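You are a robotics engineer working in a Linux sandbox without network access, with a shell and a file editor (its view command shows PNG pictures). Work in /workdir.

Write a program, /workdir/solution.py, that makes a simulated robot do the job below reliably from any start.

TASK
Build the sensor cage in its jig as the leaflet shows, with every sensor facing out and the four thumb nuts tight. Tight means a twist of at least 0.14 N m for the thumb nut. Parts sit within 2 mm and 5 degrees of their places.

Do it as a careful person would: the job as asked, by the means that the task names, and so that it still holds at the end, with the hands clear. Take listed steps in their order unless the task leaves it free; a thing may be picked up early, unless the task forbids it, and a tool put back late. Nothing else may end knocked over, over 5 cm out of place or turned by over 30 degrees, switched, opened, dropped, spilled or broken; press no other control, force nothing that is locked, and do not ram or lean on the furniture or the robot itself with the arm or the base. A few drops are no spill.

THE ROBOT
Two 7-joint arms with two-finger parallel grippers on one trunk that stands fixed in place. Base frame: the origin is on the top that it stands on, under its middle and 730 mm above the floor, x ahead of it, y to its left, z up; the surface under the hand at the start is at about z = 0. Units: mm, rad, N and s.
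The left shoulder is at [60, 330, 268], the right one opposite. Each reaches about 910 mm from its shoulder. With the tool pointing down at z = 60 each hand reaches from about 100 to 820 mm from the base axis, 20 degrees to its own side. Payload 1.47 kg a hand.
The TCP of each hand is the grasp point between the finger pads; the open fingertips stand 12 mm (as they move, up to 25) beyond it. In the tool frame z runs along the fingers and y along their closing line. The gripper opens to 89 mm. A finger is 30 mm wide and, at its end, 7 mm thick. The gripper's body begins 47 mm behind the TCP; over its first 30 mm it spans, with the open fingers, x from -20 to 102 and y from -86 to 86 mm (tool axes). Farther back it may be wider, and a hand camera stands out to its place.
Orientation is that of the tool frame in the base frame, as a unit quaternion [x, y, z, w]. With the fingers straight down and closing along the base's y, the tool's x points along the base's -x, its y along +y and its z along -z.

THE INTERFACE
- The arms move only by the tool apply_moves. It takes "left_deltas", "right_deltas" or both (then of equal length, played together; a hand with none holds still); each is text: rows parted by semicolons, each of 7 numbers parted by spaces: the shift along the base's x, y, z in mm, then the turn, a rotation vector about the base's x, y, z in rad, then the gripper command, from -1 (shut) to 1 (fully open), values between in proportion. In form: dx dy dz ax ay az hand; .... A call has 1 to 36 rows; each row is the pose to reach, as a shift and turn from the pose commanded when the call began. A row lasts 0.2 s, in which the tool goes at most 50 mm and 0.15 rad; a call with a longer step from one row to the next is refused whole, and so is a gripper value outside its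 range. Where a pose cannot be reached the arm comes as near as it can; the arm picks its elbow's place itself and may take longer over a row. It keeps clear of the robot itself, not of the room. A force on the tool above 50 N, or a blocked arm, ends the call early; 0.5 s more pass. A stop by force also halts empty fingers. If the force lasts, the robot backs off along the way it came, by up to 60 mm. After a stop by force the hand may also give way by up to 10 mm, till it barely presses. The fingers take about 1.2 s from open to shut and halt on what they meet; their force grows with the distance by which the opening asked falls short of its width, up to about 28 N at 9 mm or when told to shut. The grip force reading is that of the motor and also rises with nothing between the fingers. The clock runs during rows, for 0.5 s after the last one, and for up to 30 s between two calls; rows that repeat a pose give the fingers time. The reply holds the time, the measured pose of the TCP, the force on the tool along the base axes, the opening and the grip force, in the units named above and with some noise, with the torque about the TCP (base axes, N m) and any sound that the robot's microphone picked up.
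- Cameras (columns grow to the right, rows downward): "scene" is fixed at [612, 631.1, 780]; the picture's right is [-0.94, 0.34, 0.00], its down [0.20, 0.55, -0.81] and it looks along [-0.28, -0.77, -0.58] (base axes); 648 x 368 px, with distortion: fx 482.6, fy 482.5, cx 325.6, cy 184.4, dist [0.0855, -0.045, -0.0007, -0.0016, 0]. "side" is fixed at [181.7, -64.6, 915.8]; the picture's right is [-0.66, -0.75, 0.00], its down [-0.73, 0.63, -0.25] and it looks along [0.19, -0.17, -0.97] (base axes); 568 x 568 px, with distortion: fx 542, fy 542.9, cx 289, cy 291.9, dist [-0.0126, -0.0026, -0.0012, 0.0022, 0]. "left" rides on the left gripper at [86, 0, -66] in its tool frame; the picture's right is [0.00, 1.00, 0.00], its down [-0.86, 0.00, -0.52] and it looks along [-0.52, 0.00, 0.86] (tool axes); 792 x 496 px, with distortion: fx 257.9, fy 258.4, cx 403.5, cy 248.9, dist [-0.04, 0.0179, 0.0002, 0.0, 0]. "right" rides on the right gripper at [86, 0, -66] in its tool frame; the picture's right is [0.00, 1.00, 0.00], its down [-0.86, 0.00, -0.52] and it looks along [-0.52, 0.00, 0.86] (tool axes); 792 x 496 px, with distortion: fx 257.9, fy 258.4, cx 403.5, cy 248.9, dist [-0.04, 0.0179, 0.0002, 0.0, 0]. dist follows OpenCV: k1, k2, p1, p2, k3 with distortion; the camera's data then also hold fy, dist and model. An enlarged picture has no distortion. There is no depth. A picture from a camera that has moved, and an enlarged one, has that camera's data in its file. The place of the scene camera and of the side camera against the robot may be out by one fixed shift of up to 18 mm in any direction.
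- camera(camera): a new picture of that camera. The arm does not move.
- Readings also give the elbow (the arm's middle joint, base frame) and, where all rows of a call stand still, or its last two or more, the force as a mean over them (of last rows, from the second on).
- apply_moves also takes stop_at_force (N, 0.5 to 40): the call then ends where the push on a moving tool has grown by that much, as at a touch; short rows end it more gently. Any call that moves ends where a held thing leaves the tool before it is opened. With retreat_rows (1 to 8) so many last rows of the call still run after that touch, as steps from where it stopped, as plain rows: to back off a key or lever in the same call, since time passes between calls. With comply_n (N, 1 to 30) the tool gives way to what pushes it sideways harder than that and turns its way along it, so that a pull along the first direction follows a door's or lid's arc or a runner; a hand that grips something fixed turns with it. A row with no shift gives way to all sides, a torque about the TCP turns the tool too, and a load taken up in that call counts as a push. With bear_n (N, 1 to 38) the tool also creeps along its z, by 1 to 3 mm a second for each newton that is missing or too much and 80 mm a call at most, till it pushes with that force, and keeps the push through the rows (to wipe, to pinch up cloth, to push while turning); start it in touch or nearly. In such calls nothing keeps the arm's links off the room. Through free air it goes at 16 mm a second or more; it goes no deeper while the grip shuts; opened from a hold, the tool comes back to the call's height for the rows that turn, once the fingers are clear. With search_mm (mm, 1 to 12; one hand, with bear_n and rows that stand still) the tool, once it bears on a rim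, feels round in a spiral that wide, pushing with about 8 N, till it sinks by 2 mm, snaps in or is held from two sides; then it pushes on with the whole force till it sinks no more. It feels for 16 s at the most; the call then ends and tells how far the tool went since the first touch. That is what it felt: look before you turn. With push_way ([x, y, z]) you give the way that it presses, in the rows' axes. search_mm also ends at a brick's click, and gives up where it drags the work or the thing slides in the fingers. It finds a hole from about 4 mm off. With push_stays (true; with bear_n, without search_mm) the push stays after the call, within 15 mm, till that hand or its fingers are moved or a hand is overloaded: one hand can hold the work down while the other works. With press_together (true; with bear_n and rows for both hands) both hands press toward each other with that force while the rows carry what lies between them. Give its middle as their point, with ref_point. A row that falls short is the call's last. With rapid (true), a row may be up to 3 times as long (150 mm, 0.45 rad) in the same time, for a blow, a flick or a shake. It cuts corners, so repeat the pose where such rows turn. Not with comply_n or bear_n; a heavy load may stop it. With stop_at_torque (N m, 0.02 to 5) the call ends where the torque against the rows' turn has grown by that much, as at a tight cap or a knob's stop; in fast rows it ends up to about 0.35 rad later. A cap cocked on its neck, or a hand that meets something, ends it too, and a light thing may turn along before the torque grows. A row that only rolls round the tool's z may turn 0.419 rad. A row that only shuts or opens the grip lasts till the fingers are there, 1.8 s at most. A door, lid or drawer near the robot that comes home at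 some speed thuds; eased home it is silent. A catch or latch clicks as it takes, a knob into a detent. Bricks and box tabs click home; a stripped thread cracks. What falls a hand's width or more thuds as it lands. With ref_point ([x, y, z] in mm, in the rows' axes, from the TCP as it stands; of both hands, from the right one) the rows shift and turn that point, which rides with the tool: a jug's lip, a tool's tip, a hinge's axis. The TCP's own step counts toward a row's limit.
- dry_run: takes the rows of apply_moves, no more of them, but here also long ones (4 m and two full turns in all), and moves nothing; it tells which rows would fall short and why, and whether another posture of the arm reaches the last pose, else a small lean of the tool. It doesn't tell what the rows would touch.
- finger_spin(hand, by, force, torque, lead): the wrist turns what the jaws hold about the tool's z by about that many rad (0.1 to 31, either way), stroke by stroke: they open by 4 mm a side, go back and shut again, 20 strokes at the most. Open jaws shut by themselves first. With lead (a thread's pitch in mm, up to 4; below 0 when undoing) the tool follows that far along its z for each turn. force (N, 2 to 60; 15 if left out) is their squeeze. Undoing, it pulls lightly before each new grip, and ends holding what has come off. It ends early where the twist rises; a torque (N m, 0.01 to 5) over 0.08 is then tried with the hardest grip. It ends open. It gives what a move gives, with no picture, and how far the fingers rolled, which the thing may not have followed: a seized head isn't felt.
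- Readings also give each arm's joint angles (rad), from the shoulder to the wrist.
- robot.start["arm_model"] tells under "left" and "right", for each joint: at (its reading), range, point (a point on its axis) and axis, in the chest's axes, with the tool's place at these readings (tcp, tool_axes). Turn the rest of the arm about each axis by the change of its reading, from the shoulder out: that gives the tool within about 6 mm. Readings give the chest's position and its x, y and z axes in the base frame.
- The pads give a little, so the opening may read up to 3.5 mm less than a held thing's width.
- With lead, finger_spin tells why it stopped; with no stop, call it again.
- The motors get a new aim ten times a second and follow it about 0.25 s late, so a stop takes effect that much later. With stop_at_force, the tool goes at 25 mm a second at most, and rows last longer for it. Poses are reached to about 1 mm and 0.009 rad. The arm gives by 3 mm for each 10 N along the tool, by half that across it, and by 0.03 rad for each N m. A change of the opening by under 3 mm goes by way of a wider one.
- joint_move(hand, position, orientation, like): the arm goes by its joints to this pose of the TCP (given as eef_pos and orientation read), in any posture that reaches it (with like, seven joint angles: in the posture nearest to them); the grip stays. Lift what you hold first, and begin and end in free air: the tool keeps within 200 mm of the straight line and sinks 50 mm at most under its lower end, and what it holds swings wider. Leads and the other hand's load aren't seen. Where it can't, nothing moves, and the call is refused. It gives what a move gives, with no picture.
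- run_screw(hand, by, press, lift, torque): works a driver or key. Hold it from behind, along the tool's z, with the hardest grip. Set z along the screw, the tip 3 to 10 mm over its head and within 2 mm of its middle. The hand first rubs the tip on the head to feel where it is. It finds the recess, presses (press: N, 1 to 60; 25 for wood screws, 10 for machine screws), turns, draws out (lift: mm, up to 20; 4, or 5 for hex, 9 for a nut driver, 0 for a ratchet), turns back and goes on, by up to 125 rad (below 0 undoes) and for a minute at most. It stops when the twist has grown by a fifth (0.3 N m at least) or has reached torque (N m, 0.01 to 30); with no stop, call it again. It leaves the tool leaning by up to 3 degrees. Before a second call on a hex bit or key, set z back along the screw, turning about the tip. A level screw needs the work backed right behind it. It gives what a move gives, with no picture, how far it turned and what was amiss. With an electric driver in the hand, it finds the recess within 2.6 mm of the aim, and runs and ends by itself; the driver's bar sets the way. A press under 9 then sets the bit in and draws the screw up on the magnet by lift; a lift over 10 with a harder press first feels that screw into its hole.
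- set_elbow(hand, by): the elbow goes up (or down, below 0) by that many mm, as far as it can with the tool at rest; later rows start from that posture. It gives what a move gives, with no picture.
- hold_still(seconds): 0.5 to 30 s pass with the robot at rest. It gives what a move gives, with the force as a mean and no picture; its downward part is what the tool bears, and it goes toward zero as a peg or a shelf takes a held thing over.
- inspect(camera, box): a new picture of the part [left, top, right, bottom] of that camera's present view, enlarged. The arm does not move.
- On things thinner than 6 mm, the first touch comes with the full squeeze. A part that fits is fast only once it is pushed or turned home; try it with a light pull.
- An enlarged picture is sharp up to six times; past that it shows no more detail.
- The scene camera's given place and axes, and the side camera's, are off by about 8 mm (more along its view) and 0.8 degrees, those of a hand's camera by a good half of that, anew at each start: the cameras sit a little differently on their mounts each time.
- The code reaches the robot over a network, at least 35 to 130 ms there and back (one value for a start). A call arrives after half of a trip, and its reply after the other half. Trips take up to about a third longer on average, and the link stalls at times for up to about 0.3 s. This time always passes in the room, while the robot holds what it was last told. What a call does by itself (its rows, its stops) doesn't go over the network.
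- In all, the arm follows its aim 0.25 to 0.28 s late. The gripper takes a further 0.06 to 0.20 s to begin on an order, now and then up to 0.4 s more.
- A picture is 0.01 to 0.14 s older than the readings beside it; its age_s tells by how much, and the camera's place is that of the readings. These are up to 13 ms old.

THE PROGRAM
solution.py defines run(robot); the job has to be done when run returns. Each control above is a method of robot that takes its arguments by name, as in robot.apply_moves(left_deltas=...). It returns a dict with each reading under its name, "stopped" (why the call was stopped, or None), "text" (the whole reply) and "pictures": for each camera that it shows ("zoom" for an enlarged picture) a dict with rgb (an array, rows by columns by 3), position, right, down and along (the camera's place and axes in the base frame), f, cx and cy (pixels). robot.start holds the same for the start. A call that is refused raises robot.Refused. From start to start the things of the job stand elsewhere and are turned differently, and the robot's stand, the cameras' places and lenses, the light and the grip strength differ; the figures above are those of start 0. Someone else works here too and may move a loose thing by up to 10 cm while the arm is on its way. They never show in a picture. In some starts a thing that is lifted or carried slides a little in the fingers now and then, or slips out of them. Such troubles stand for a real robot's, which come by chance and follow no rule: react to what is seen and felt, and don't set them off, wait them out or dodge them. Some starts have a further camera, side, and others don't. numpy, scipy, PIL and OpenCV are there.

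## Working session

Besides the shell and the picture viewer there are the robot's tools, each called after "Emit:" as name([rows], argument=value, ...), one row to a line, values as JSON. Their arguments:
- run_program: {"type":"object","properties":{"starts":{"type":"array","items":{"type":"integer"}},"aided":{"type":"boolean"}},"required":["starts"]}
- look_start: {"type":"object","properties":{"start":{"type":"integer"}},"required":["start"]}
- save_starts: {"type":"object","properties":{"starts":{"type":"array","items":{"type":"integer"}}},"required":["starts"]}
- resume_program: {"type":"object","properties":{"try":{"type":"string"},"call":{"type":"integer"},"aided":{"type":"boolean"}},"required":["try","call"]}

Start 0 reads:
time: 0.0
left_eef_pos: [461.7, -32.2, 271.1]
left_orientation: [0.0, 1.0, 0.0, 0.0]
left_contact_force: [0.5, -0.5, 0.0]
left_ft_torque: [0.02, 0.0, 0.0]
left_width: 89.0
left_grasp_force: 0.0
left_joint angles: [0.529, 0.223, 0.232, 1.646, -0.052, 1.279, -2.372]
left_elbow: [152.0, 261.9, 539.8]
right_eef_pos: [429.9, -413.9, 335.9]
right_orientation: [0.0, 1.0, 0.0, 0.0]
right_contact_force: [0.2, -0.9, -0.2]
right_ft_torque: [0.01, 0.04, 0.02]
right_width: 88.9
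right_grasp_force: 0.1
right_joint angles: [-1.073, -0.456, 0.67, 2.061, 0.279, 1.452, 2.653]
right_elbow: [45.2, -232.8, 550.3]
chest position: [0.0, 0.0, 267.9]
chest axes: [[1.0, 0.0, 0.0], [0.0, 1.0, 0.0], [0.0, 0.0, 1.0]]
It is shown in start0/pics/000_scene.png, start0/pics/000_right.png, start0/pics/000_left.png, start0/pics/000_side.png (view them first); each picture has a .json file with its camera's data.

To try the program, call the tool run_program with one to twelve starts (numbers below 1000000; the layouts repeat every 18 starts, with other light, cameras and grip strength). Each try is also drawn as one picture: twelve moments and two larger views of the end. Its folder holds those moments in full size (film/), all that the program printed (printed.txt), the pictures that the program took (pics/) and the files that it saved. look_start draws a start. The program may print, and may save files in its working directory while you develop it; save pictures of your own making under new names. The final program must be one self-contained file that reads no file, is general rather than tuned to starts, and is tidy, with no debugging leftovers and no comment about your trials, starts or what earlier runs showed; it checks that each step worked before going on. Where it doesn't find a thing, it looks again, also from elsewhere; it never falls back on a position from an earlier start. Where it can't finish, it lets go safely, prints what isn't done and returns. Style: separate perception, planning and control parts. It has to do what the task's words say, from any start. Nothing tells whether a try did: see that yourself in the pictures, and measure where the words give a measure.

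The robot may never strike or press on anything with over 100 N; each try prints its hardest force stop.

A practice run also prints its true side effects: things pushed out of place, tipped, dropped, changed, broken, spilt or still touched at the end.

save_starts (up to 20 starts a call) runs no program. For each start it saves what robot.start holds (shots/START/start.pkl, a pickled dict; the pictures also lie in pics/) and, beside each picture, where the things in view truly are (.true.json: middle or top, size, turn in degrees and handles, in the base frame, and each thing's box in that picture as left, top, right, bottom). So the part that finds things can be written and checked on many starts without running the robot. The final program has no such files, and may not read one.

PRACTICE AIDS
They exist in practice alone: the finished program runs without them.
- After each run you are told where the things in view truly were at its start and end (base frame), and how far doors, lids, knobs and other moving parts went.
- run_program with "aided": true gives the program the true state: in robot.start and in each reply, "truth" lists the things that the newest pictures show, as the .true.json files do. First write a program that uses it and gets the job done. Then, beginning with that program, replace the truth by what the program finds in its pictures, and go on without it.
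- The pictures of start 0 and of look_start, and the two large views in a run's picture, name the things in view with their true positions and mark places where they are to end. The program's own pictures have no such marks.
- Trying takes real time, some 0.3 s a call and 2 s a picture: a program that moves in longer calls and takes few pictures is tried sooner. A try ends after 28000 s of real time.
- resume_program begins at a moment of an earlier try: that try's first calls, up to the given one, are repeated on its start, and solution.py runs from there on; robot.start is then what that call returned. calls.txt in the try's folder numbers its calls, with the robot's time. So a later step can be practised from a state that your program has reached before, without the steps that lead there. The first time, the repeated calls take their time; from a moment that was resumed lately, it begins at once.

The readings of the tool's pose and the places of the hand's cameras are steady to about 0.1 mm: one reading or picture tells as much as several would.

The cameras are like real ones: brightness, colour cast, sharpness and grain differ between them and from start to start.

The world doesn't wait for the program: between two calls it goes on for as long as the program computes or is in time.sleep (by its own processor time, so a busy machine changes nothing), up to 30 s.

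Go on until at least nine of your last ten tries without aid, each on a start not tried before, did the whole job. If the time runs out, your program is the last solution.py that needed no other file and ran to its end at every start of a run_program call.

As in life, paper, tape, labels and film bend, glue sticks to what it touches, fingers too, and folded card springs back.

```bash
cd /workdir; ls -laR . | head -50; nproc; free -g; python3 -c "import numpy, scipy, cv2, PIL; print(numpy.__version__, scipy.__version__, cv2.__version__, PIL.__version__)"; python3 --version
```

```text
.:
total 16
drwxr-xr-x  4 agent agent 4096 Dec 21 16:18 .
drwxr-xr-x 22 root  root  4096 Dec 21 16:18 ..
drwxr-xr-x  2 agent agent 4096 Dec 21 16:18 pics
drwxr-xr-x  3 agent agent 4096 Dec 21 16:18 start0

./pics:
total 8
drwxr-xr-x 2 agent agent 4096 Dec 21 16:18 .
drwxr-xr-x 4 agent agent 4096 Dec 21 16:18 ..

./start0:
total 12
drwxr-xr-x 3 agent agent 4096 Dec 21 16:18 .
drwxr-xr-x 4 agent agent 4096 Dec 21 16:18 ..
drwxr-xr-x 2 agent agent 4096 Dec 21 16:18 pics

./start0/pics:
total 1800
drwxr-xr-x 2 agent agent   4096 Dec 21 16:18 .
drwxr-xr-x 3 agent agent   4096 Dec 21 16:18 ..
-rw-r--r-- 1 agent agent    264 Jan  1  1970 000_left.json
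-rw-r--r-- 1 agent agent 543397 Jan  1  1970 000_left.png
-rw-r--r-- 1 agent agent    266 Jan  1  1970 000_right.json
-rw-r--r-- 1 agent agent 479463 Jan  1  1970 000_right.png
-rw-r--r-- 1 agent agent    271 Jan  1  1970 000_scene.json
-rw-r--r-- 1 agent agent 324034 Jan  1  1970 000_scene.png
-rw-r--r-- 1 agent agent    276 Jan  1  1970 000_side.json
-rw-r--r-- 1 agent agent 462756 Jan  1  1970 000_side.png
2
               total        used        free      shared  buff/cache   available
Mem:               3           0           3           0           0           3
Swap:              0           0           0
2.3.5 1.16.1 4.12.0 12.3.0
Python 3.13.15
```

View /workdir/start0/pics/000_scene.png

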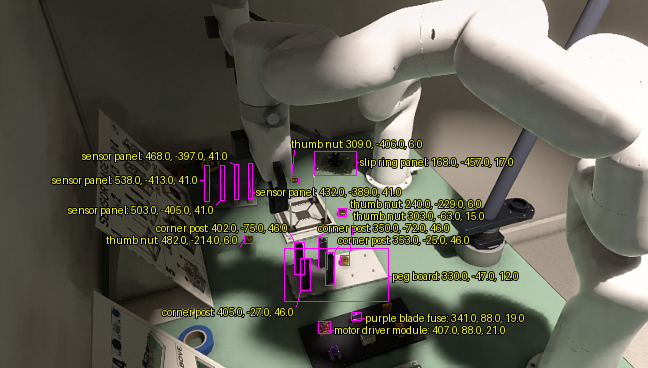

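View /workdir/start0/pics/000_right.png

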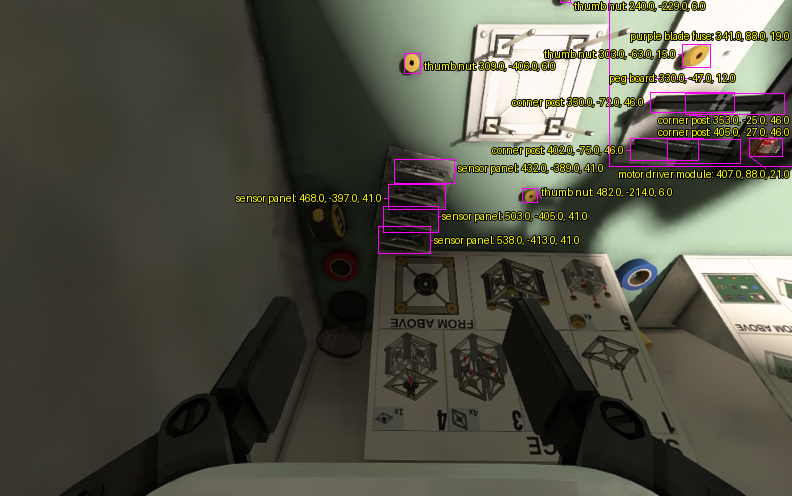

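View /workdir/start0/pics/000_left.png

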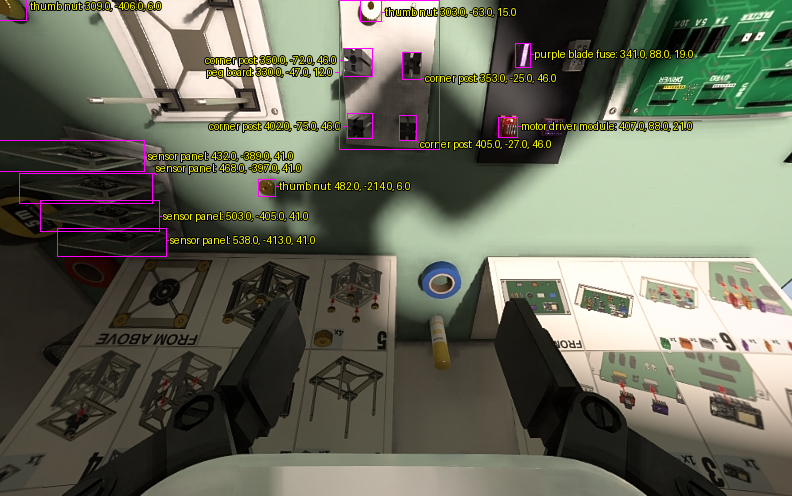

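View /workdir/start0/pics/000_side.png

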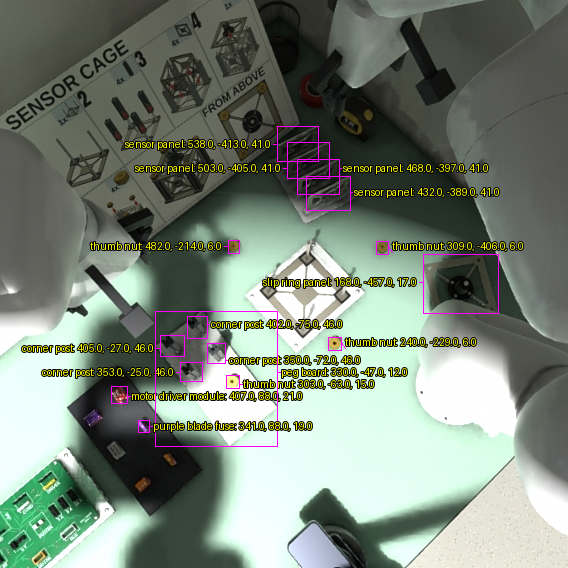

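Emit:
save_starts(starts=[0,1,2,3,4,5,6,7,8,9,10,11,12,13,14,15,16,17])

```text
shots/0: start.pkl, pics/000_scene.true.json, pics/000_right.true.json, pics/000_left.true.json, pics/000_side.true.json
shots/1: start.pkl, pics/000_scene.true.json, pics/000_right.true.json, pics/000_left.true.json, pics/000_side.true.json
shots/2: start.pkl, pics/000_scene.true.json, pics/000_right.true.json, pics/000_left.true.json, pics/000_side.true.json
shots/3: start.pkl, pics/000_scene.true.json, pics/000_right.true.json, pics/000_left.true.json, pics/000_side.true.json
shots/4: start.pkl, pics/000_scene.true.json, pics/000_right.true.json, pics/000_left.true.json, pics/000_side.true.json
shots/5: start.pkl, pics/000_scene.true.json, pics/000_right.true.json, pics/000_left.true.json, pics/000_side.true.json
shots/6: start.pkl, pics/000_scene.true.json, pics/000_right.true.json, pics/000_left.true.json, pics/000_side.true.json
shots/7: start.pkl, pics/000_scene.true.json, pics/000_right.true.json, pics/000_left.true.json, pics/000_side.true.json
shots/8: start.pkl, pics/000_scene.true.json, pics/000_right.true.json, pics/000_left.true.json, pics/000_side.true.json
shots/9: start.pkl, pics/000_scene.true.json, pics/000_right.true.json, pics/000_left.true.json, pics/000_side.true.json
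shots/10: start.pkl, pics/000_scene.true.json, pics/000_right.true.json, pics/000_left.true.json, pics/000_side.true.json
shots/11: start.pkl, pics/000_scene.true.json, pics/000_right.true.json, pics/000_left.true.json, pics/000_side.true.json
shots/12: start.pkl, pics/000_scene.true.json, pics/000_right.true.json, pics/000_left.true.json, pics/000_side.true.json
shots/13: start.pkl, pics/000_scene.true.json, pics/000_right.true.json, pics/000_left.true.json, pics/000_side.true.json
shots/14: start.pkl, pics/000_scene.true.json, pics/000_right.true.json, pics/000_left.true.json, pics/000_side.true.json
shots/15: start.pkl, pics/000_scene.true.json, pics/000_right.true.json, pics/000_left.true.json, pics/000_side.true.json
shots/16: start.pkl, pics/000_scene.true.json, pics/000_right.true.json, pics/000_left.true.json, pics/000_side.true.json
shots/17: start.pkl, pics/000_scene.true.json, pics/000_right.true.json, pics/000_left.true.json, pics/000_side.true.json
```

```bash
cd /workdir; cat start0/pics/*.json; ls shots/0 shots/0/pics
```

```text
{"position": [375.3, -32.5, 337.8], "right": [0.001, 1.0, 0.0017], "down": [0.8562, -0.0017, 0.5166], "along": [0.5166, 0.0009, -0.8562], "f": 257.9, "cx": 403.5, "cy": 248.9, "fy": 258.4, "dist": [-0.04, 0.0179, 0.0002, 0.0, 0], "model": "radial", "age_s": 0.033}{"position": [343.4, -413.5, 402.2], "right": [0.0006, 1.0, 0.0019], "down": [0.8562, -0.0015, 0.5167], "along": [0.5167, 0.0013, -0.8562], "f": 257.9, "cx": 403.5, "cy": 248.9, "fy": 258.4, "dist": [-0.04, 0.0179, 0.0002, 0.0, 0], "model": "radial", "age_s": 0.051}{"position": [612.0, 631.1, 780.0], "right": [-0.9396, 0.3423, 0.0], "down": [0.1985, 0.545, -0.8146], "along": [-0.2789, -0.7654, -0.58], "f": 482.6, "cx": 325.6, "cy": 184.4, "fy": 482.5, "dist": [0.0855, -0.045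, -0.0007, -0.0016, 0], "model": "radial", "age_s": 0.073}{"position": [181.7, -64.6, 915.8], "right": [-0.6561, -0.7547, 0.0], "down": [-0.7299, 0.6345, -0.2542], "along": [0.1918, -0.1668, -0.9672], "f": 542.0, "cx": 289.0, "cy": 291.9, "fy": 542.9, "dist": [-0.0126, -0.0026, -0.0012, 0.0022, 0], "model": "radial", "age_s": 0.065}shots/0:
pics
start.pkl

shots/0/pics:
000_left.json
000_left.png
000_left.true.json
000_right.json
000_right.png
000_right.true.json
000_scene.json
000_scene.png
000_scene.true.json
000_side.json
000_side.png
000_side.true.json
```

```bash
cd /workdir; cat shots/0/pics/000_side.true.json; echo; python3 -c "
import pickle
d=pickle.load(open('shots/0/start.pkl','rb'))
for k,v in d.items():
    if k=='pictures':
        for c,p in v.items():
            print(c,{a:(b.shape if a=='rgb' else b) for a,b in p.items()})
    else: print(k,':',v)
"
```

```text
{"time_s": 0.0, "things": [{"name": "corner post", "centre": [353.0, -25.0, 46.0], "size": [15.0, 15.0, 76.0], "yaw": -93.0, "tilt": 0, "foot_top_z": [8.0, 84.0], "box": [180, 362, 202, 381]}, {"name": "sensor panel", "centre": [432.0, -389.0, 41.0], "size": [79.0, 7.0, 70.0], "yaw": -103.0, "tilt": 2, "foot_top_z": [6.0, 76.0], "box": [306, 176, 350, 210]}, {"name": "corner post", "centre": [350.0, -72.0, 46.0], "size": [15.0, 15.0, 76.0], "yaw": -93.0, "tilt": 0, "foot_top_z": [8.0, 84.0], "box": [207, 343, 225, 363]}, {"name": "sensor panel", "centre": [468.0, -397.0, 41.0], "size": [79.0, 7.0, 70.0], "yaw": -103.0, "tilt": 2, "foot_top_z": [6.0, 76.0], "box": [297, 159, 339, 194]}, {"name": "corner post", "centre": [405.0, -27.0, 46.0], "size": [15.0, 15.0, 76.0], "yaw": -93.0, "tilt": 0, "foot_top_z": [8.0, 84.0], "box": [160, 335, 184, 356]}, {"name": "sensor panel", "centre": [503.0, -405.0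, 41.0], "size": [79.0, 7.0, 70.0], "yaw": -103.0, "tilt": 2, "foot_top_z": [6.0, 76.0], "box": [287, 142, 329, 178]}, {"name": "corner post", "centre": [402.0, -75.0, 46.0], "size": [15.0, 15.0, 76.0], "yaw": -93.0, "tilt": 0, "foot_top_z": [8.0, 84.0], "box": [187, 316, 207, 338]}, {"name": "sensor panel", "centre": [538.0, -413.0, 41.0], "size": [79.0, 7.0, 70.0], "yaw": -103.0, "tilt": 2, "foot_top_z": [6.0, 76.0], "box": [277, 126, 318, 161]}, {"name": "slip ring panel", "centre": [168.0, -457.0, 17.0], "size": [106.0, 106.0, 34.0], "yaw": 148.0, "tilt": 0, "foot_top_z": [0.0, 35.0], "box": [423, 254, 498, 313]}, {"name": "thumb nut", "centre": [303.0, -63.0, 15.0], "size": [20.0, 19.0, 12.0], "yaw": -73.0, "tilt": 7, "foot_top_z": [7.0, 22.0], "box": [226, 375, 239, 388]}, {"name": "thumb nut", "centre": [482.0, -214.0, 6.0], "size": [20.0, 19.0, 12.0], "yaw": -40.0, "tilt": 0, "foot_top_z": [0.0, 12.0], "box": [228, 240, 239, 253]}, {"name": "thumb nut", "centre": [309.0, -406.0, 6.0], "size": [20.0, 19.0, 12.0], "yaw": -105.0, "tilt": 0, "foot_top_z": [0.0, 12.0], "box": [376, 241, 388, 254]}, {"name": "thumb nut", "centre": [240.0, -229.0, 6.0], "size": [20.0, 19.0, 12.0], "yaw": 71.0, "tilt": 0, "foot_top_z": [0.0, 12.0], "box": [328, 337, 341, 350]}, {"name": "motor driver module", "centre": [407.0, 88.0, 21.0], "size": [21.0, 16.0, 21.0], "yaw": 0.0, "tilt": 0, "foot_top_z": [10.0, 31.0], "box": [111, 386, 127, 403]}, {"name": "peg board", "centre": [330.0, -47.0, 12.0], "size": [96.0, 204.0, 24.0], "yaw": -93.0, "tilt": 0, "foot_top_z": [0.0, 24.0], "box": [155, 311, 277, 446]}, {"name": "purple blade fuse", "centre": [341.0, 88.0, 19.0], "size": [5.0, 19.0, 19.0], "yaw": -90.0, "tilt": 0, "foot_top_z": [10.0, 28.0], "box": [138, 420, 149, 432]}]}
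stopped : None
text : time: 0.0
left_eef_pos: [461.7, -32.2, 271.1]
left_orientation: [0.0, 1.0, 0.0, 0.0]
left_contact_force: [0.5, -0.5, 0.0]
left_ft_torque: [0.02, 0.0, 0.0]
left_width: 89.0
left_grasp_force: 0.0
left_joint angles: [0.529, 0.223, 0.232, 1.646, -0.052, 1.279, -2.372]
left_elbow: [152.0, 261.9, 539.8]
right_eef_pos: [429.9, -413.9, 335.9]
right_orientation: [0.0, 1.0, 0.0, 0.0]
right_contact_force: [0.2, -0.9, -0.2]
right_ft_torque: [0.01, 0.04, 0.02]
right_width: 88.9
right_grasp_force: 0.1
right_joint angles: [-1.073, -0.456, 0.67, 2.061, 0.279, 1.452, 2.653]
right_elbow: [45.2, -232.8, 550.3]
chest position: [0.0, 0.0, 267.9]
chest axes: [[1.0, 0.0, 0.0], [0.0, 1.0, 0.0], [0.0, 0.0, 1.0]]
time : 0.0
left_eef_pos : [461.7, -32.2, 271.1]
left_orientation : [0.0, 1.0, 0.0, 0.0]
left_contact_force : [0.5, -0.5, 0.0]
left_ft_torque : [0.02, 0.0, 0.0]
left_width : 89.0
left_grasp_force : 0.0
left_joint angles : [0.529, 0.223, 0.232, 1.646, -0.052, 1.279, -2.372]
left_elbow : [152.0, 261.9, 539.8]
right_eef_pos : [429.9, -413.9, 335.9]
right_orientation : [0.0, 1.0, 0.0, 0.0]
right_contact_force : [0.2, -0.9, -0.2]
right_ft_torque : [0.01, 0.04, 0.02]
right_width : 88.9
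right_grasp_force : 0.1
right_joint angles : [-1.073, -0.456, 0.67, 2.061, 0.279, 1.452, 2.653]
right_elbow : [45.2, -232.8, 550.3]
chest position : [0.0, 0.0, 267.9]
chest axes : [[1.0, 0.0, 0.0], [0.0, 1.0, 0.0], [0.0, 0.0, 1.0]]
scene {'position': array([612. , 631.1, 780. ]), 'right': array([-0.9396,  0.3423,  0.    ]), 'down': array([ 0.1985,  0.545 , -0.8146]), 'along': array([-0.2789, -0.7654, -0.58  ]), 'f': 482.6, 'cx': 325.6, 'cy': 184.4, 'fy': 482.5, 'dist': array([ 0.0855, -0.045 , -0.0007, -0.0016,  0.    ]), 'model': 'radial', 'age_s': 0.073, 'rgb': (368, 648, 3)}
right {'position': array([ 343.4, -413.5,  402.2]), 'right': array([6.0e-04, 1.0e+00, 1.9e-03]), 'down': array([ 0.8562, -0.0015,  0.5167]), 'along': array([ 0.5167,  0.0013, -0.8562]), 'f': 257.9, 'cx': 403.5, 'cy': 248.9, 'fy': 258.4, 'dist': array([-0.04  ,  0.0179,  0.0002,  0.    ,  0.    ]), 'model': 'radial', 'age_s': 0.051, 'rgb': (496, 792, 3)}
left {'position': array([375.3, -32.5, 337.8]), 'right': array([0.001 , 1.    , 0.0017]), 'down': array([ 0.8562, -0.0017,  0.5166]), 'along': array([ 0.5166,  0.0009, -0.8562]), 'f': 257.9, 'cx': 403.5, 'cy': 248.9, 'fy': 258.4, 'dist': array([-0.04  ,  0.0179,  0.0002,  0.    ,  0.    ]), 'model': 'radial', 'age_s': 0.033, 'rgb': (496, 792, 3)}
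side {'position': array([181.7, -64.6, 915.8]), 'right': array([-0.6561, -0.7547,  0.    ]), 'down': array([-0.7299,  0.6345, -0.2542]), 'along': array([ 0.1918, -0.1668, -0.9672]), 'f': 542.0, 'cx': 289.0, 'cy': 291.9, 'fy': 542.9, 'dist': array([-0.0126, -0.0026, -0.0012,  0.0022,  0.    ]), 'model': 'radial', 'age_s': 0.065, 'rgb': (568, 568, 3)}
arm_model : {'left': {'at': [0.52866, 0.22305, 0.23195, 1.64567, -0.05306, 1.27898, -2.3712], 'range': [[-3.05433, 3.05433], [-2.02458, 2.05949], [-3.05433, 3.05433], [-0.05236, 3.15905], [-3.05433, 3.05433], [-1.65806, 3.10669], [-3.05433, 3.05433]], 'point': [[60.0, 330.0, 0.0], [60.0, 330.0, 0.0], [116.0, 297.3, 285.8], [152.9, 261.7, 274.5], [407.2, 20.8, 250.0], [407.2, 20.8, 250.0], [461.7, -32.2, 153.1]], 'axis': [[0.0, 0.0, -1.0], [0.5044, 0.8635, 0.0], [-0.191, 0.1116, -0.9752], [0.6844, 0.7273, -0.0509], [-0.6873, 0.6669, 0.2877], [0.6964, 0.7177, 0.0], [0.0, 0.0, 1.0]], 'slides': [False, False, False, False, False, False, False], 'tcp': [461.7, -32.2, 3.3], 'tool_axes': [[-1.0, -0.0001, 0.0], [-0.0001, 1.0, 0.0], [0.0, 0.0, -1.0]]}, 'right': {'at': [-1.07285, -0.4564, 0.67021, 2.06106, 0.27925, 1.45264, 2.65325], 'range': [[-3.05433, 3.05433], [-2.02458, 2.05949], [-3.05433, 3.05433], [-0.05236, 3.15905], [-3.05433, 3.05433], [-1.65806, 3.10669], [-3.05433, 3.05433]], 'point': [[60.0, -330.0, 0.0], [60.0, -330.0, 0.0], [-1.7, -216.6, 263.1], [44.6, -233.4, 281.2], [362.8, -378.2, 314.8], [362.8, -378.2, 314.8], [429.9, -413.9, 217.8]], 'axis': [[0.0, 0.0, 1.0], [0.8786, 0.4776, 0.0], [-0.2105, 0.3872, 0.8977], [0.4222, 0.8642, -0.2737], [0.877, -0.4659, -0.118], [0.4691, 0.8831, -0.0001], [-0.0001, 0.0, -1.0]], 'slides': [False, False, False, False, False, False, False], 'tcp': [429.9, -413.9, 68.0], 'tool_axes': [[-1.0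, 0.0, 0.0001], [0.0, 1.0, 0.0], [-0.0001, 0.0, -1.0]]}}
```

```bash
cd /workdir; python3 -c "
import json,glob
for s in range(18):
    seen={}
    for f in sorted(glob.glob(f'shots/{s}/pics/*.true.json')):
        d=json.load(open(f))
        L=d if isinstance(d,list) else d.get('things',d)
        for t in L:
            t={k:v for k,v in t.items() if k!='box'}
            seen[json.dumps(t)]=1
    print('---',s)
    if s<3:
        for k in sorted(seen): print(k)
"
```

```text
--- 0
{"name": "corner post", "centre": [350.0, -72.0, 46.0], "size": [15.0, 15.0, 76.0], "yaw": -93.0, "tilt": 0, "foot_top_z": [8.0, 84.0]}
{"name": "corner post", "centre": [353.0, -25.0, 46.0], "size": [15.0, 15.0, 76.0], "yaw": -93.0, "tilt": 0, "foot_top_z": [8.0, 84.0]}
{"name": "corner post", "centre": [402.0, -75.0, 46.0], "size": [15.0, 15.0, 76.0], "yaw": -93.0, "tilt": 0, "foot_top_z": [8.0, 84.0]}
{"name": "corner post", "centre": [405.0, -27.0, 46.0], "size": [15.0, 15.0, 76.0], "yaw": -93.0, "tilt": 0, "foot_top_z": [8.0, 84.0]}
{"name": "motor driver module", "centre": [407.0, 88.0, 21.0], "size": [21.0, 16.0, 21.0], "yaw": 0.0, "tilt": 0, "foot_top_z": [10.0, 31.0]}
{"name": "peg board", "centre": [330.0, -47.0, 12.0], "size": [96.0, 204.0, 24.0], "yaw": -93.0, "tilt": 0, "foot_top_z": [0.0, 24.0]}
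{"name": "purple blade fuse", "centre": [341.0, 88.0, 19.0], "size": [5.0, 19.0, 19.0], "yaw": -90.0, "tilt": 0, "foot_top_z": [10.0, 28.0]}
{"name": "sensor panel", "centre": [432.0, -389.0, 41.0], "size": [79.0, 7.0, 70.0], "yaw": -103.0, "tilt": 2, "foot_top_z": [6.0, 76.0]}
{"name": "sensor panel", "centre": [468.0, -397.0, 41.0], "size": [79.0, 7.0, 70.0], "yaw": -103.0, "tilt": 2, "foot_top_z": [6.0, 76.0]}
{"name": "sensor panel", "centre": [503.0, -405.0, 41.0], "size": [79.0, 7.0, 70.0], "yaw": -103.0, "tilt": 2, "foot_top_z": [6.0, 76.0]}
{"name": "sensor panel", "centre": [538.0, -413.0, 41.0], "size": [79.0, 7.0, 70.0], "yaw": -103.0, "tilt": 2, "foot_top_z": [6.0, 76.0]}
{"name": "slip ring panel", "centre": [168.0, -457.0, 17.0], "size": [106.0, 106.0, 34.0], "yaw": 148.0, "tilt": 0, "foot_top_z": [0.0, 35.0]}
{"name": "thumb nut", "centre": [240.0, -229.0, 6.0], "size": [20.0, 19.0, 12.0], "yaw": 71.0, "tilt": 0, "foot_top_z": [0.0, 12.0]}
{"name": "thumb nut", "centre": [303.0, -63.0, 15.0], "size": [20.0, 19.0, 12.0], "yaw": -73.0, "tilt": 7, "foot_top_z": [7.0, 22.0]}
{"name": "thumb nut", "centre": [309.0, -406.0, 6.0], "size": [20.0, 19.0, 12.0], "yaw": -105.0, "tilt": 0, "foot_top_z": [0.0, 12.0]}
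{"name": "thumb nut", "centre": [482.0, -214.0, 6.0], "size": [20.0, 19.0, 12.0], "yaw": -40.0, "tilt": 0, "foot_top_z": [0.0, 12.0]}
--- 1
{"name": "corner post", "centre": [438.0, -6.0, 46.0], "size": [15.0, 15.0, 76.0], "yaw": -100.0, "tilt": 0, "foot_top_z": [8.0, 84.0]}
{"name": "corner post", "centre": [446.0, 41.0, 46.0], "size": [15.0, 15.0, 76.0], "yaw": -100.0, "tilt": 0, "foot_top_z": [8.0, 84.0]}
{"name": "corner post", "centre": [489.0, -15.0, 46.0], "size": [15.0, 15.0, 76.0], "yaw": -100.0, "tilt": 0, "foot_top_z": [8.0, 84.0]}
{"name": "corner post", "centre": [498.0, 32.0, 46.0], "size": [15.0, 15.0, 76.0], "yaw": -100.0, "tilt": 0, "foot_top_z": [8.0, 84.0]}
{"name": "motor driver module", "centre": [407.0, 188.0, 21.0], "size": [21.0, 16.0, 21.0], "yaw": 0.0, "tilt": 0, "foot_top_z": [10.0, 31.0]}
{"name": "peg board", "centre": [421.0, 21.0, 12.0], "size": [96.0, 204.0, 24.0], "yaw": -100.0, "tilt": 0, "foot_top_z": [0.0, 24.0]}
{"name": "sensor panel", "centre": [268.0, -352.0, 41.0], "size": [79.0, 7.0, 70.0], "yaw": -102.0, "tilt": 2, "foot_top_z": [6.0, 76.0]}
{"name": "sensor panel", "centre": [303.0, -359.0, 41.0], "size": [79.0, 7.0, 70.0], "yaw": -102.0, "tilt": 2, "foot_top_z": [6.0, 76.0]}
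{"name": "sensor panel", "centre": [338.0, -367.0, 41.0], "size": [79.0, 7.0, 70.0], "yaw": -102.0, "tilt": 2, "foot_top_z": [6.0, 76.0]}
{"name": "sensor panel", "centre": [373.0, -374.0, 41.0], "size": [79.0, 7.0, 70.0], "yaw": -102.0, "tilt": 2, "foot_top_z": [6.0, 76.0]}
{"name": "slip ring panel", "centre": [160.0, -117.0, 17.0], "size": [106.0, 106.0, 34.0], "yaw": -127.0, "tilt": 0, "foot_top_z": [0.0, 35.0]}
{"name": "tape measure", "centre": [516.0, -435.0, 33.0], "size": [72.0, 32.0, 67.0], "yaw": -170.0, "tilt": 1, "foot_top_z": [0.0, 67.0]}
{"name": "thumb nut", "centre": [107.0, -6.0, 6.0], "size": [20.0, 19.0, 12.0], "yaw": -5.0, "tilt": 0, "foot_top_z": [0.0, 12.0]}
{"name": "thumb nut", "centre": [196.0, 3.0, 6.0], "size": [20.0, 19.0, 12.0], "yaw": -80.0, "tilt": 0, "foot_top_z": [0.0, 12.0]}
{"name": "thumb nut", "centre": [401.0, -244.0, 6.0], "size": [20.0, 19.0, 12.0], "yaw": 123.0, "tilt": 0, "foot_top_z": [0.0, 12.0]}
{"name": "thumb nut", "centre": [491.0, -134.0, 6.0], "size": [20.0, 19.0, 12.0], "yaw": -54.0, "tilt": 0, "foot_top_z": [0.0, 12.0]}
--- 2
{"name": "corner post", "centre": [384.0, 32.0, 46.0], "size": [15.0, 15.0, 76.0], "yaw": -92.0, "tilt": 0, "foot_top_z": [8.0, 84.0]}
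{"name": "corner post", "centre": [386.0, 80.0, 46.0], "size": [15.0, 15.0, 76.0], "yaw": -92.0, "tilt": 0, "foot_top_z": [8.0, 84.0]}
{"name": "corner post", "centre": [436.0, 29.0, 46.0], "size": [15.0, 15.0, 76.0], "yaw": -92.0, "tilt": 0, "foot_top_z": [8.0, 84.0]}
{"name": "corner post", "centre": [438.0, 77.0, 46.0], "size": [15.0, 15.0, 76.0], "yaw": -92.0, "tilt": 0, "foot_top_z": [8.0, 84.0]}
{"name": "panel rack", "centre": [341.0, -375.0, 10.0], "size": [104.0, 140.0, 20.0], "yaw": -105.0, "tilt": 0, "foot_top_z": [0.0, 20.0]}
{"name": "peg board", "centre": [363.0, 56.0, 12.0], "size": [96.0, 204.0, 24.0], "yaw": -92.0, "tilt": 0, "foot_top_z": [0.0, 24.0]}
{"name": "sensor panel", "centre": [286.0, -360.0, 41.0], "size": [79.0, 7.0, 70.0], "yaw": -105.0, "tilt": 2, "foot_top_z": [6.0, 76.0]}
{"name": "sensor panel", "centre": [321.0, -369.0, 41.0], "size": [79.0, 7.0, 70.0], "yaw": -105.0, "tilt": 2, "foot_top_z": [6.0, 76.0]}
{"name": "sensor panel", "centre": [356.0, -378.0, 41.0], "size": [79.0, 7.0, 70.0], "yaw": -105.0, "tilt": 2, "foot_top_z": [6.0, 76.0]}
{"name": "sensor panel", "centre": [390.0, -388.0, 41.0], "size": [79.0, 7.0, 70.0], "yaw": -105.0, "tilt": 2, "foot_top_z": [6.0, 76.0]}
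{"name": "slip ring panel", "centre": [185.0, -357.0, 17.0], "size": [106.0, 106.0, 34.0], "yaw": 173.0, "tilt": 0, "foot_top_z": [0.0, 35.0]}
{"name": "tape measure", "centre": [516.0, -435.0, 33.0], "size": [72.0, 32.0, 67.0], "yaw": -170.0, "tilt": 1, "foot_top_z": [0.0, 67.0]}
{"name": "thumb nut", "centre": [266.0, 23.0, 14.0], "size": [20.0, 19.0, 12.0], "yaw": -105.0, "tilt": 0, "foot_top_z": [8.0, 20.0]}
{"name": "thumb nut", "centre": [445.0, -29.0, 6.0], "size": [20.0, 19.0, 12.0], "yaw": -85.0, "tilt": 0, "foot_top_z": [0.0, 12.0]}
{"name": "thumb nut", "centre": [468.0, -102.0, 6.0], "size": [20.0, 19.0, 12.0], "yaw": 115.0, "tilt": 0, "foot_top_z": [0.0, 12.0]}
{"name": "thumb nut", "centre": [475.0, -277.0, 6.0], "size": [20.0, 19.0, 12.0], "yaw": -133.0, "tilt": 0, "foot_top_z": [0.0, 12.0]}
--- 3
--- 4
--- 5
--- 6
--- 7
--- 8
--- 9
--- 10
--- 11
--- 12
--- 13
--- 14
--- 15
--- 16
--- 17
```

```bash
cd /workdir; mkdir -p dev; cat > dev/mont.py <<'EOF'
import pickle, numpy as np, cv2, sys
def load(s): return pickle.load(open(f'/workdir/shots/{s}/start.pkl','rb'))
ims=[]
for s in range(18):
    d=load(s)
    print(s, list(d['pictures']), d['left_eef_pos'], d['right_eef_pos'], d['chest position'], d['left_orientation'], d['right_orientation'], d['pictures']['scene']['position'], d['pictures']['right']['rgb'].shape, d['pictures']['right']['f'], d['arm_model']['left']['point'][0])
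    ims.append(d)
for cam in ['scene','side','right','left']:
    tiles=[]
    for s,d in enumerate(ims):
        if cam in d['pictures']:
            im=d['pictures'][cam]['rgb'][:,:,::-1].copy()
            w=500; im=cv2.resize(im,(w,int(im.shape[0]*w/im.shape[1])),interpolation=cv2.INTER_AREA)
            cv2.putText(im,str(s),(5,20),0,0.7,(0,255,255),2)
            tiles.append(im)
    h=max(t.shape[0] for t in tiles)
    tiles=[np.pad(t,((0,h-t.shape[0]),(0,0),(0,0))) for t in tiles]
    while len(tiles)%4: tiles.append(np.zeros_like(tiles[0]))
    cv2.imwrite(f'/workdir/dev/m_{cam}.png',np.vstack([np.hstack(tiles[i:i+4]) for i in range(0,len(tiles),4)]))
EOF
python3 dev/mont.py
```

```text
0 ['scene', 'right', 'left', 'side'] [461.7, -32.2, 271.1] [429.9, -413.9, 335.9] [0.0, 0.0, 267.9] [0.0, 1.0, 0.0, 0.0] [0.0, 1.0, 0.0, 0.0] [612.  631.1 780. ] (496, 792, 3) 257.9 [60.0, 330.0, 0.0]
1 ['scene', 'right', 'left', 'side'] [462.0, 25.4, 261.1] [470.1, -333.8, 289.0] [-0.1, 0.1, 268.0] [0.0, 1.0, 0.0, 0.0] [0.0, 1.0, 0.0, 0.0] [ 39.7 188.3 791.6] (496, 792, 3) 257.9 [60.0, 330.0, 0.0]
2 ['scene', 'right', 'left', 'side'] [383.9, 77.2, 342.2] [379.6, -357.9, 310.8] [0.0, -0.0, 268.0] [0.0, 1.0, 0.0, 0.0] [0.0, 1.0, 0.0, 0.0] [643.8 342.2 658.7] (496, 792, 3) 257.9 [60.0, 330.0, 0.0]
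3 ['scene', 'right', 'left', 'side'] [386.7, 62.2, 333.6] [375.7, -269.8, 346.3] [0.2, -0.0, 268.2] [0.0, 1.0, 0.0, 0.0] [0.0, 1.0, 0.0, 0.0] [-46.2 259.3 808.9] (496, 792, 3) 257.9 [60.0, 330.0, 0.0]
4 ['scene', 'right', 'left', 'side'] [462.7, -1.4, 333.5] [322.7, -331.3, 296.1] [-0.2, -0.2, 268.2] [0.0, 1.0, 0.0, 0.0] [-0.001, 1.0, 0.0, 0.0] [ -8.  252.5 803.4] (496, 792, 3) 257.9 [60.0, 330.0, 0.0]
5 ['scene', 'right', 'left', 'side'] [556.8, 59.0, 267.9] [407.6, -399.4, 264.7] [0.1, 0.0, 268.2] [0.0, 1.0, 0.0, 0.0] [0.0, 1.0, 0.0, 0.0] [475.7 417.8 661.1] (496, 792, 3) 257.9 [60.0, 330.0, 0.0]
6 ['scene', 'right', 'left', 'side'] [445.6, 124.5, 251.9] [361.5, -289.0, 316.2] [0.1, -0.1, 268.0] [0.0, 1.0, 0.0, 0.0] [0.0, 1.0, 0.0, 0.0] [277.6 807.  742.8] (496, 792, 3) 257.9 [60.0, 330.0, 0.0]
7 ['scene', 'right', 'left', 'side'] [388.5, 47.6, 318.7] [459.4, -331.1, 285.2] [0.0, -0.0, 268.1] [0.0, 1.0, 0.0, 0.0] [0.0, 1.0, 0.0, 0.0] [183.6 460.9 629.9] (496, 792, 3) 257.9 [60.0, 330.0, 0.0]
8 ['scene', 'right', 'left', 'side'] [462.6, -14.0, 343.2] [274.7, -412.4, 305.2] [-0.1, -0.0, 268.2] [0.0, 1.0, 0.0, 0.0] [0.0, 1.0, 0.0, 0.0] [307.9 337.8 628. ] (496, 792, 3) 257.9 [60.0, 330.0, 0.0]
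9 ['scene', 'right', 'left', 'side'] [453.4, 92.4, 281.7] [349.7, -176.3, 336.1] [-0.1, -0.1, 268.2] [-0.001, 1.0, 0.0, 0.0] [0.0, 1.0, 0.0, 0.0] [ 65.1 789.8 748.1] (496, 792, 3) 257.9 [60.0, 330.0, 0.0]
10 ['scene', 'right', 'left', 'side'] [462.7, -13.7, 258.3] [443.4, -462.5, 298.2] [0.1, -0.1, 268.1] [0.0, 1.0, 0.0, 0.0] [0.0, 1.0, 0.0, 0.0] [-81.  269.4 588.7] (496, 792, 3) 257.9 [60.0, 330.0, 0.0]
11 ['scene', 'right', 'left', 'side'] [389.3, -41.6, 280.8] [362.5, -528.4, 318.7] [-0.1, 0.1, 267.8] [-0.001, 1.0, 0.0, 0.0] [0.0, 1.0, 0.0, 0.0] [-61.9 228.6 670.3] (496, 792, 3) 257.9 [60.0, 330.0, 0.0]
12 ['scene', 'right', 'left', 'side'] [389.0, -44.6, 323.1] [375.2, -457.2, 314.3] [0.0, -0.0, 267.9] [0.0, 1.0, 0.0, 0.0] [0.0, 1.0, 0.0, 0.0] [ 23.2 249.5 655. ] (496, 792, 3) 257.9 [60.0, 330.0, 0.0]
13 ['scene', 'right', 'left', 'side'] [462.5, -5.6, 287.4] [417.7, -476.1, 250.2] [0.1, 0.1, 268.2] [0.0, 1.0, 0.0, 0.0] [0.0, 1.0, 0.0, 0.0] [ -67.2  333.  1134.8] (496, 792, 3) 257.9 [60.0, 330.0, 0.0]
14 ['scene', 'right', 'left', 'side'] [462.4, 23.2, 300.9] [450.0, -349.2, 265.9] [0.0, -0.2, 267.8] [0.0, 1.0, 0.0, 0.001] [0.0, 1.0, 0.0, 0.0] [625.9 294.7 773.6] (496, 792, 3) 257.9 [60.0, 330.0, 0.0]
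15 ['scene', 'right', 'left', 'side'] [493.0, 50.8, 260.3] [395.9, -239.6, 331.6] [0.1, -0.0, 268.1] [0.0, 1.0, 0.0, 0.0] [0.0, 1.0, 0.0, 0.0] [287.4 466.5 643.1] (496, 792, 3) 257.9 [60.0, 330.0, 0.0]
16 ['scene', 'right', 'left', 'side'] [454.3, 87.7, 271.0] [431.3, -352.9, 270.0] [-0.0, 0.0, 267.9] [0.0, 1.0, 0.0, 0.0] [0.0, 1.0, 0.0, 0.0] [-135.2  215.6  663.9] (496, 792, 3) 257.9 [60.0, 330.0, 0.0]
17 ['scene', 'right', 'left', 'side'] [460.2, -50.0, 228.8] [409.0, -493.5, 266.4] [0.0, 0.0, 268.1] [0.0, 1.0, 0.0, 0.0] [0.0, 1.0, 0.0, 0.0] [ 317.2 -152.2  965.1] (496, 792, 3) 257.9 [60.0, 330.0, 0.0]
```

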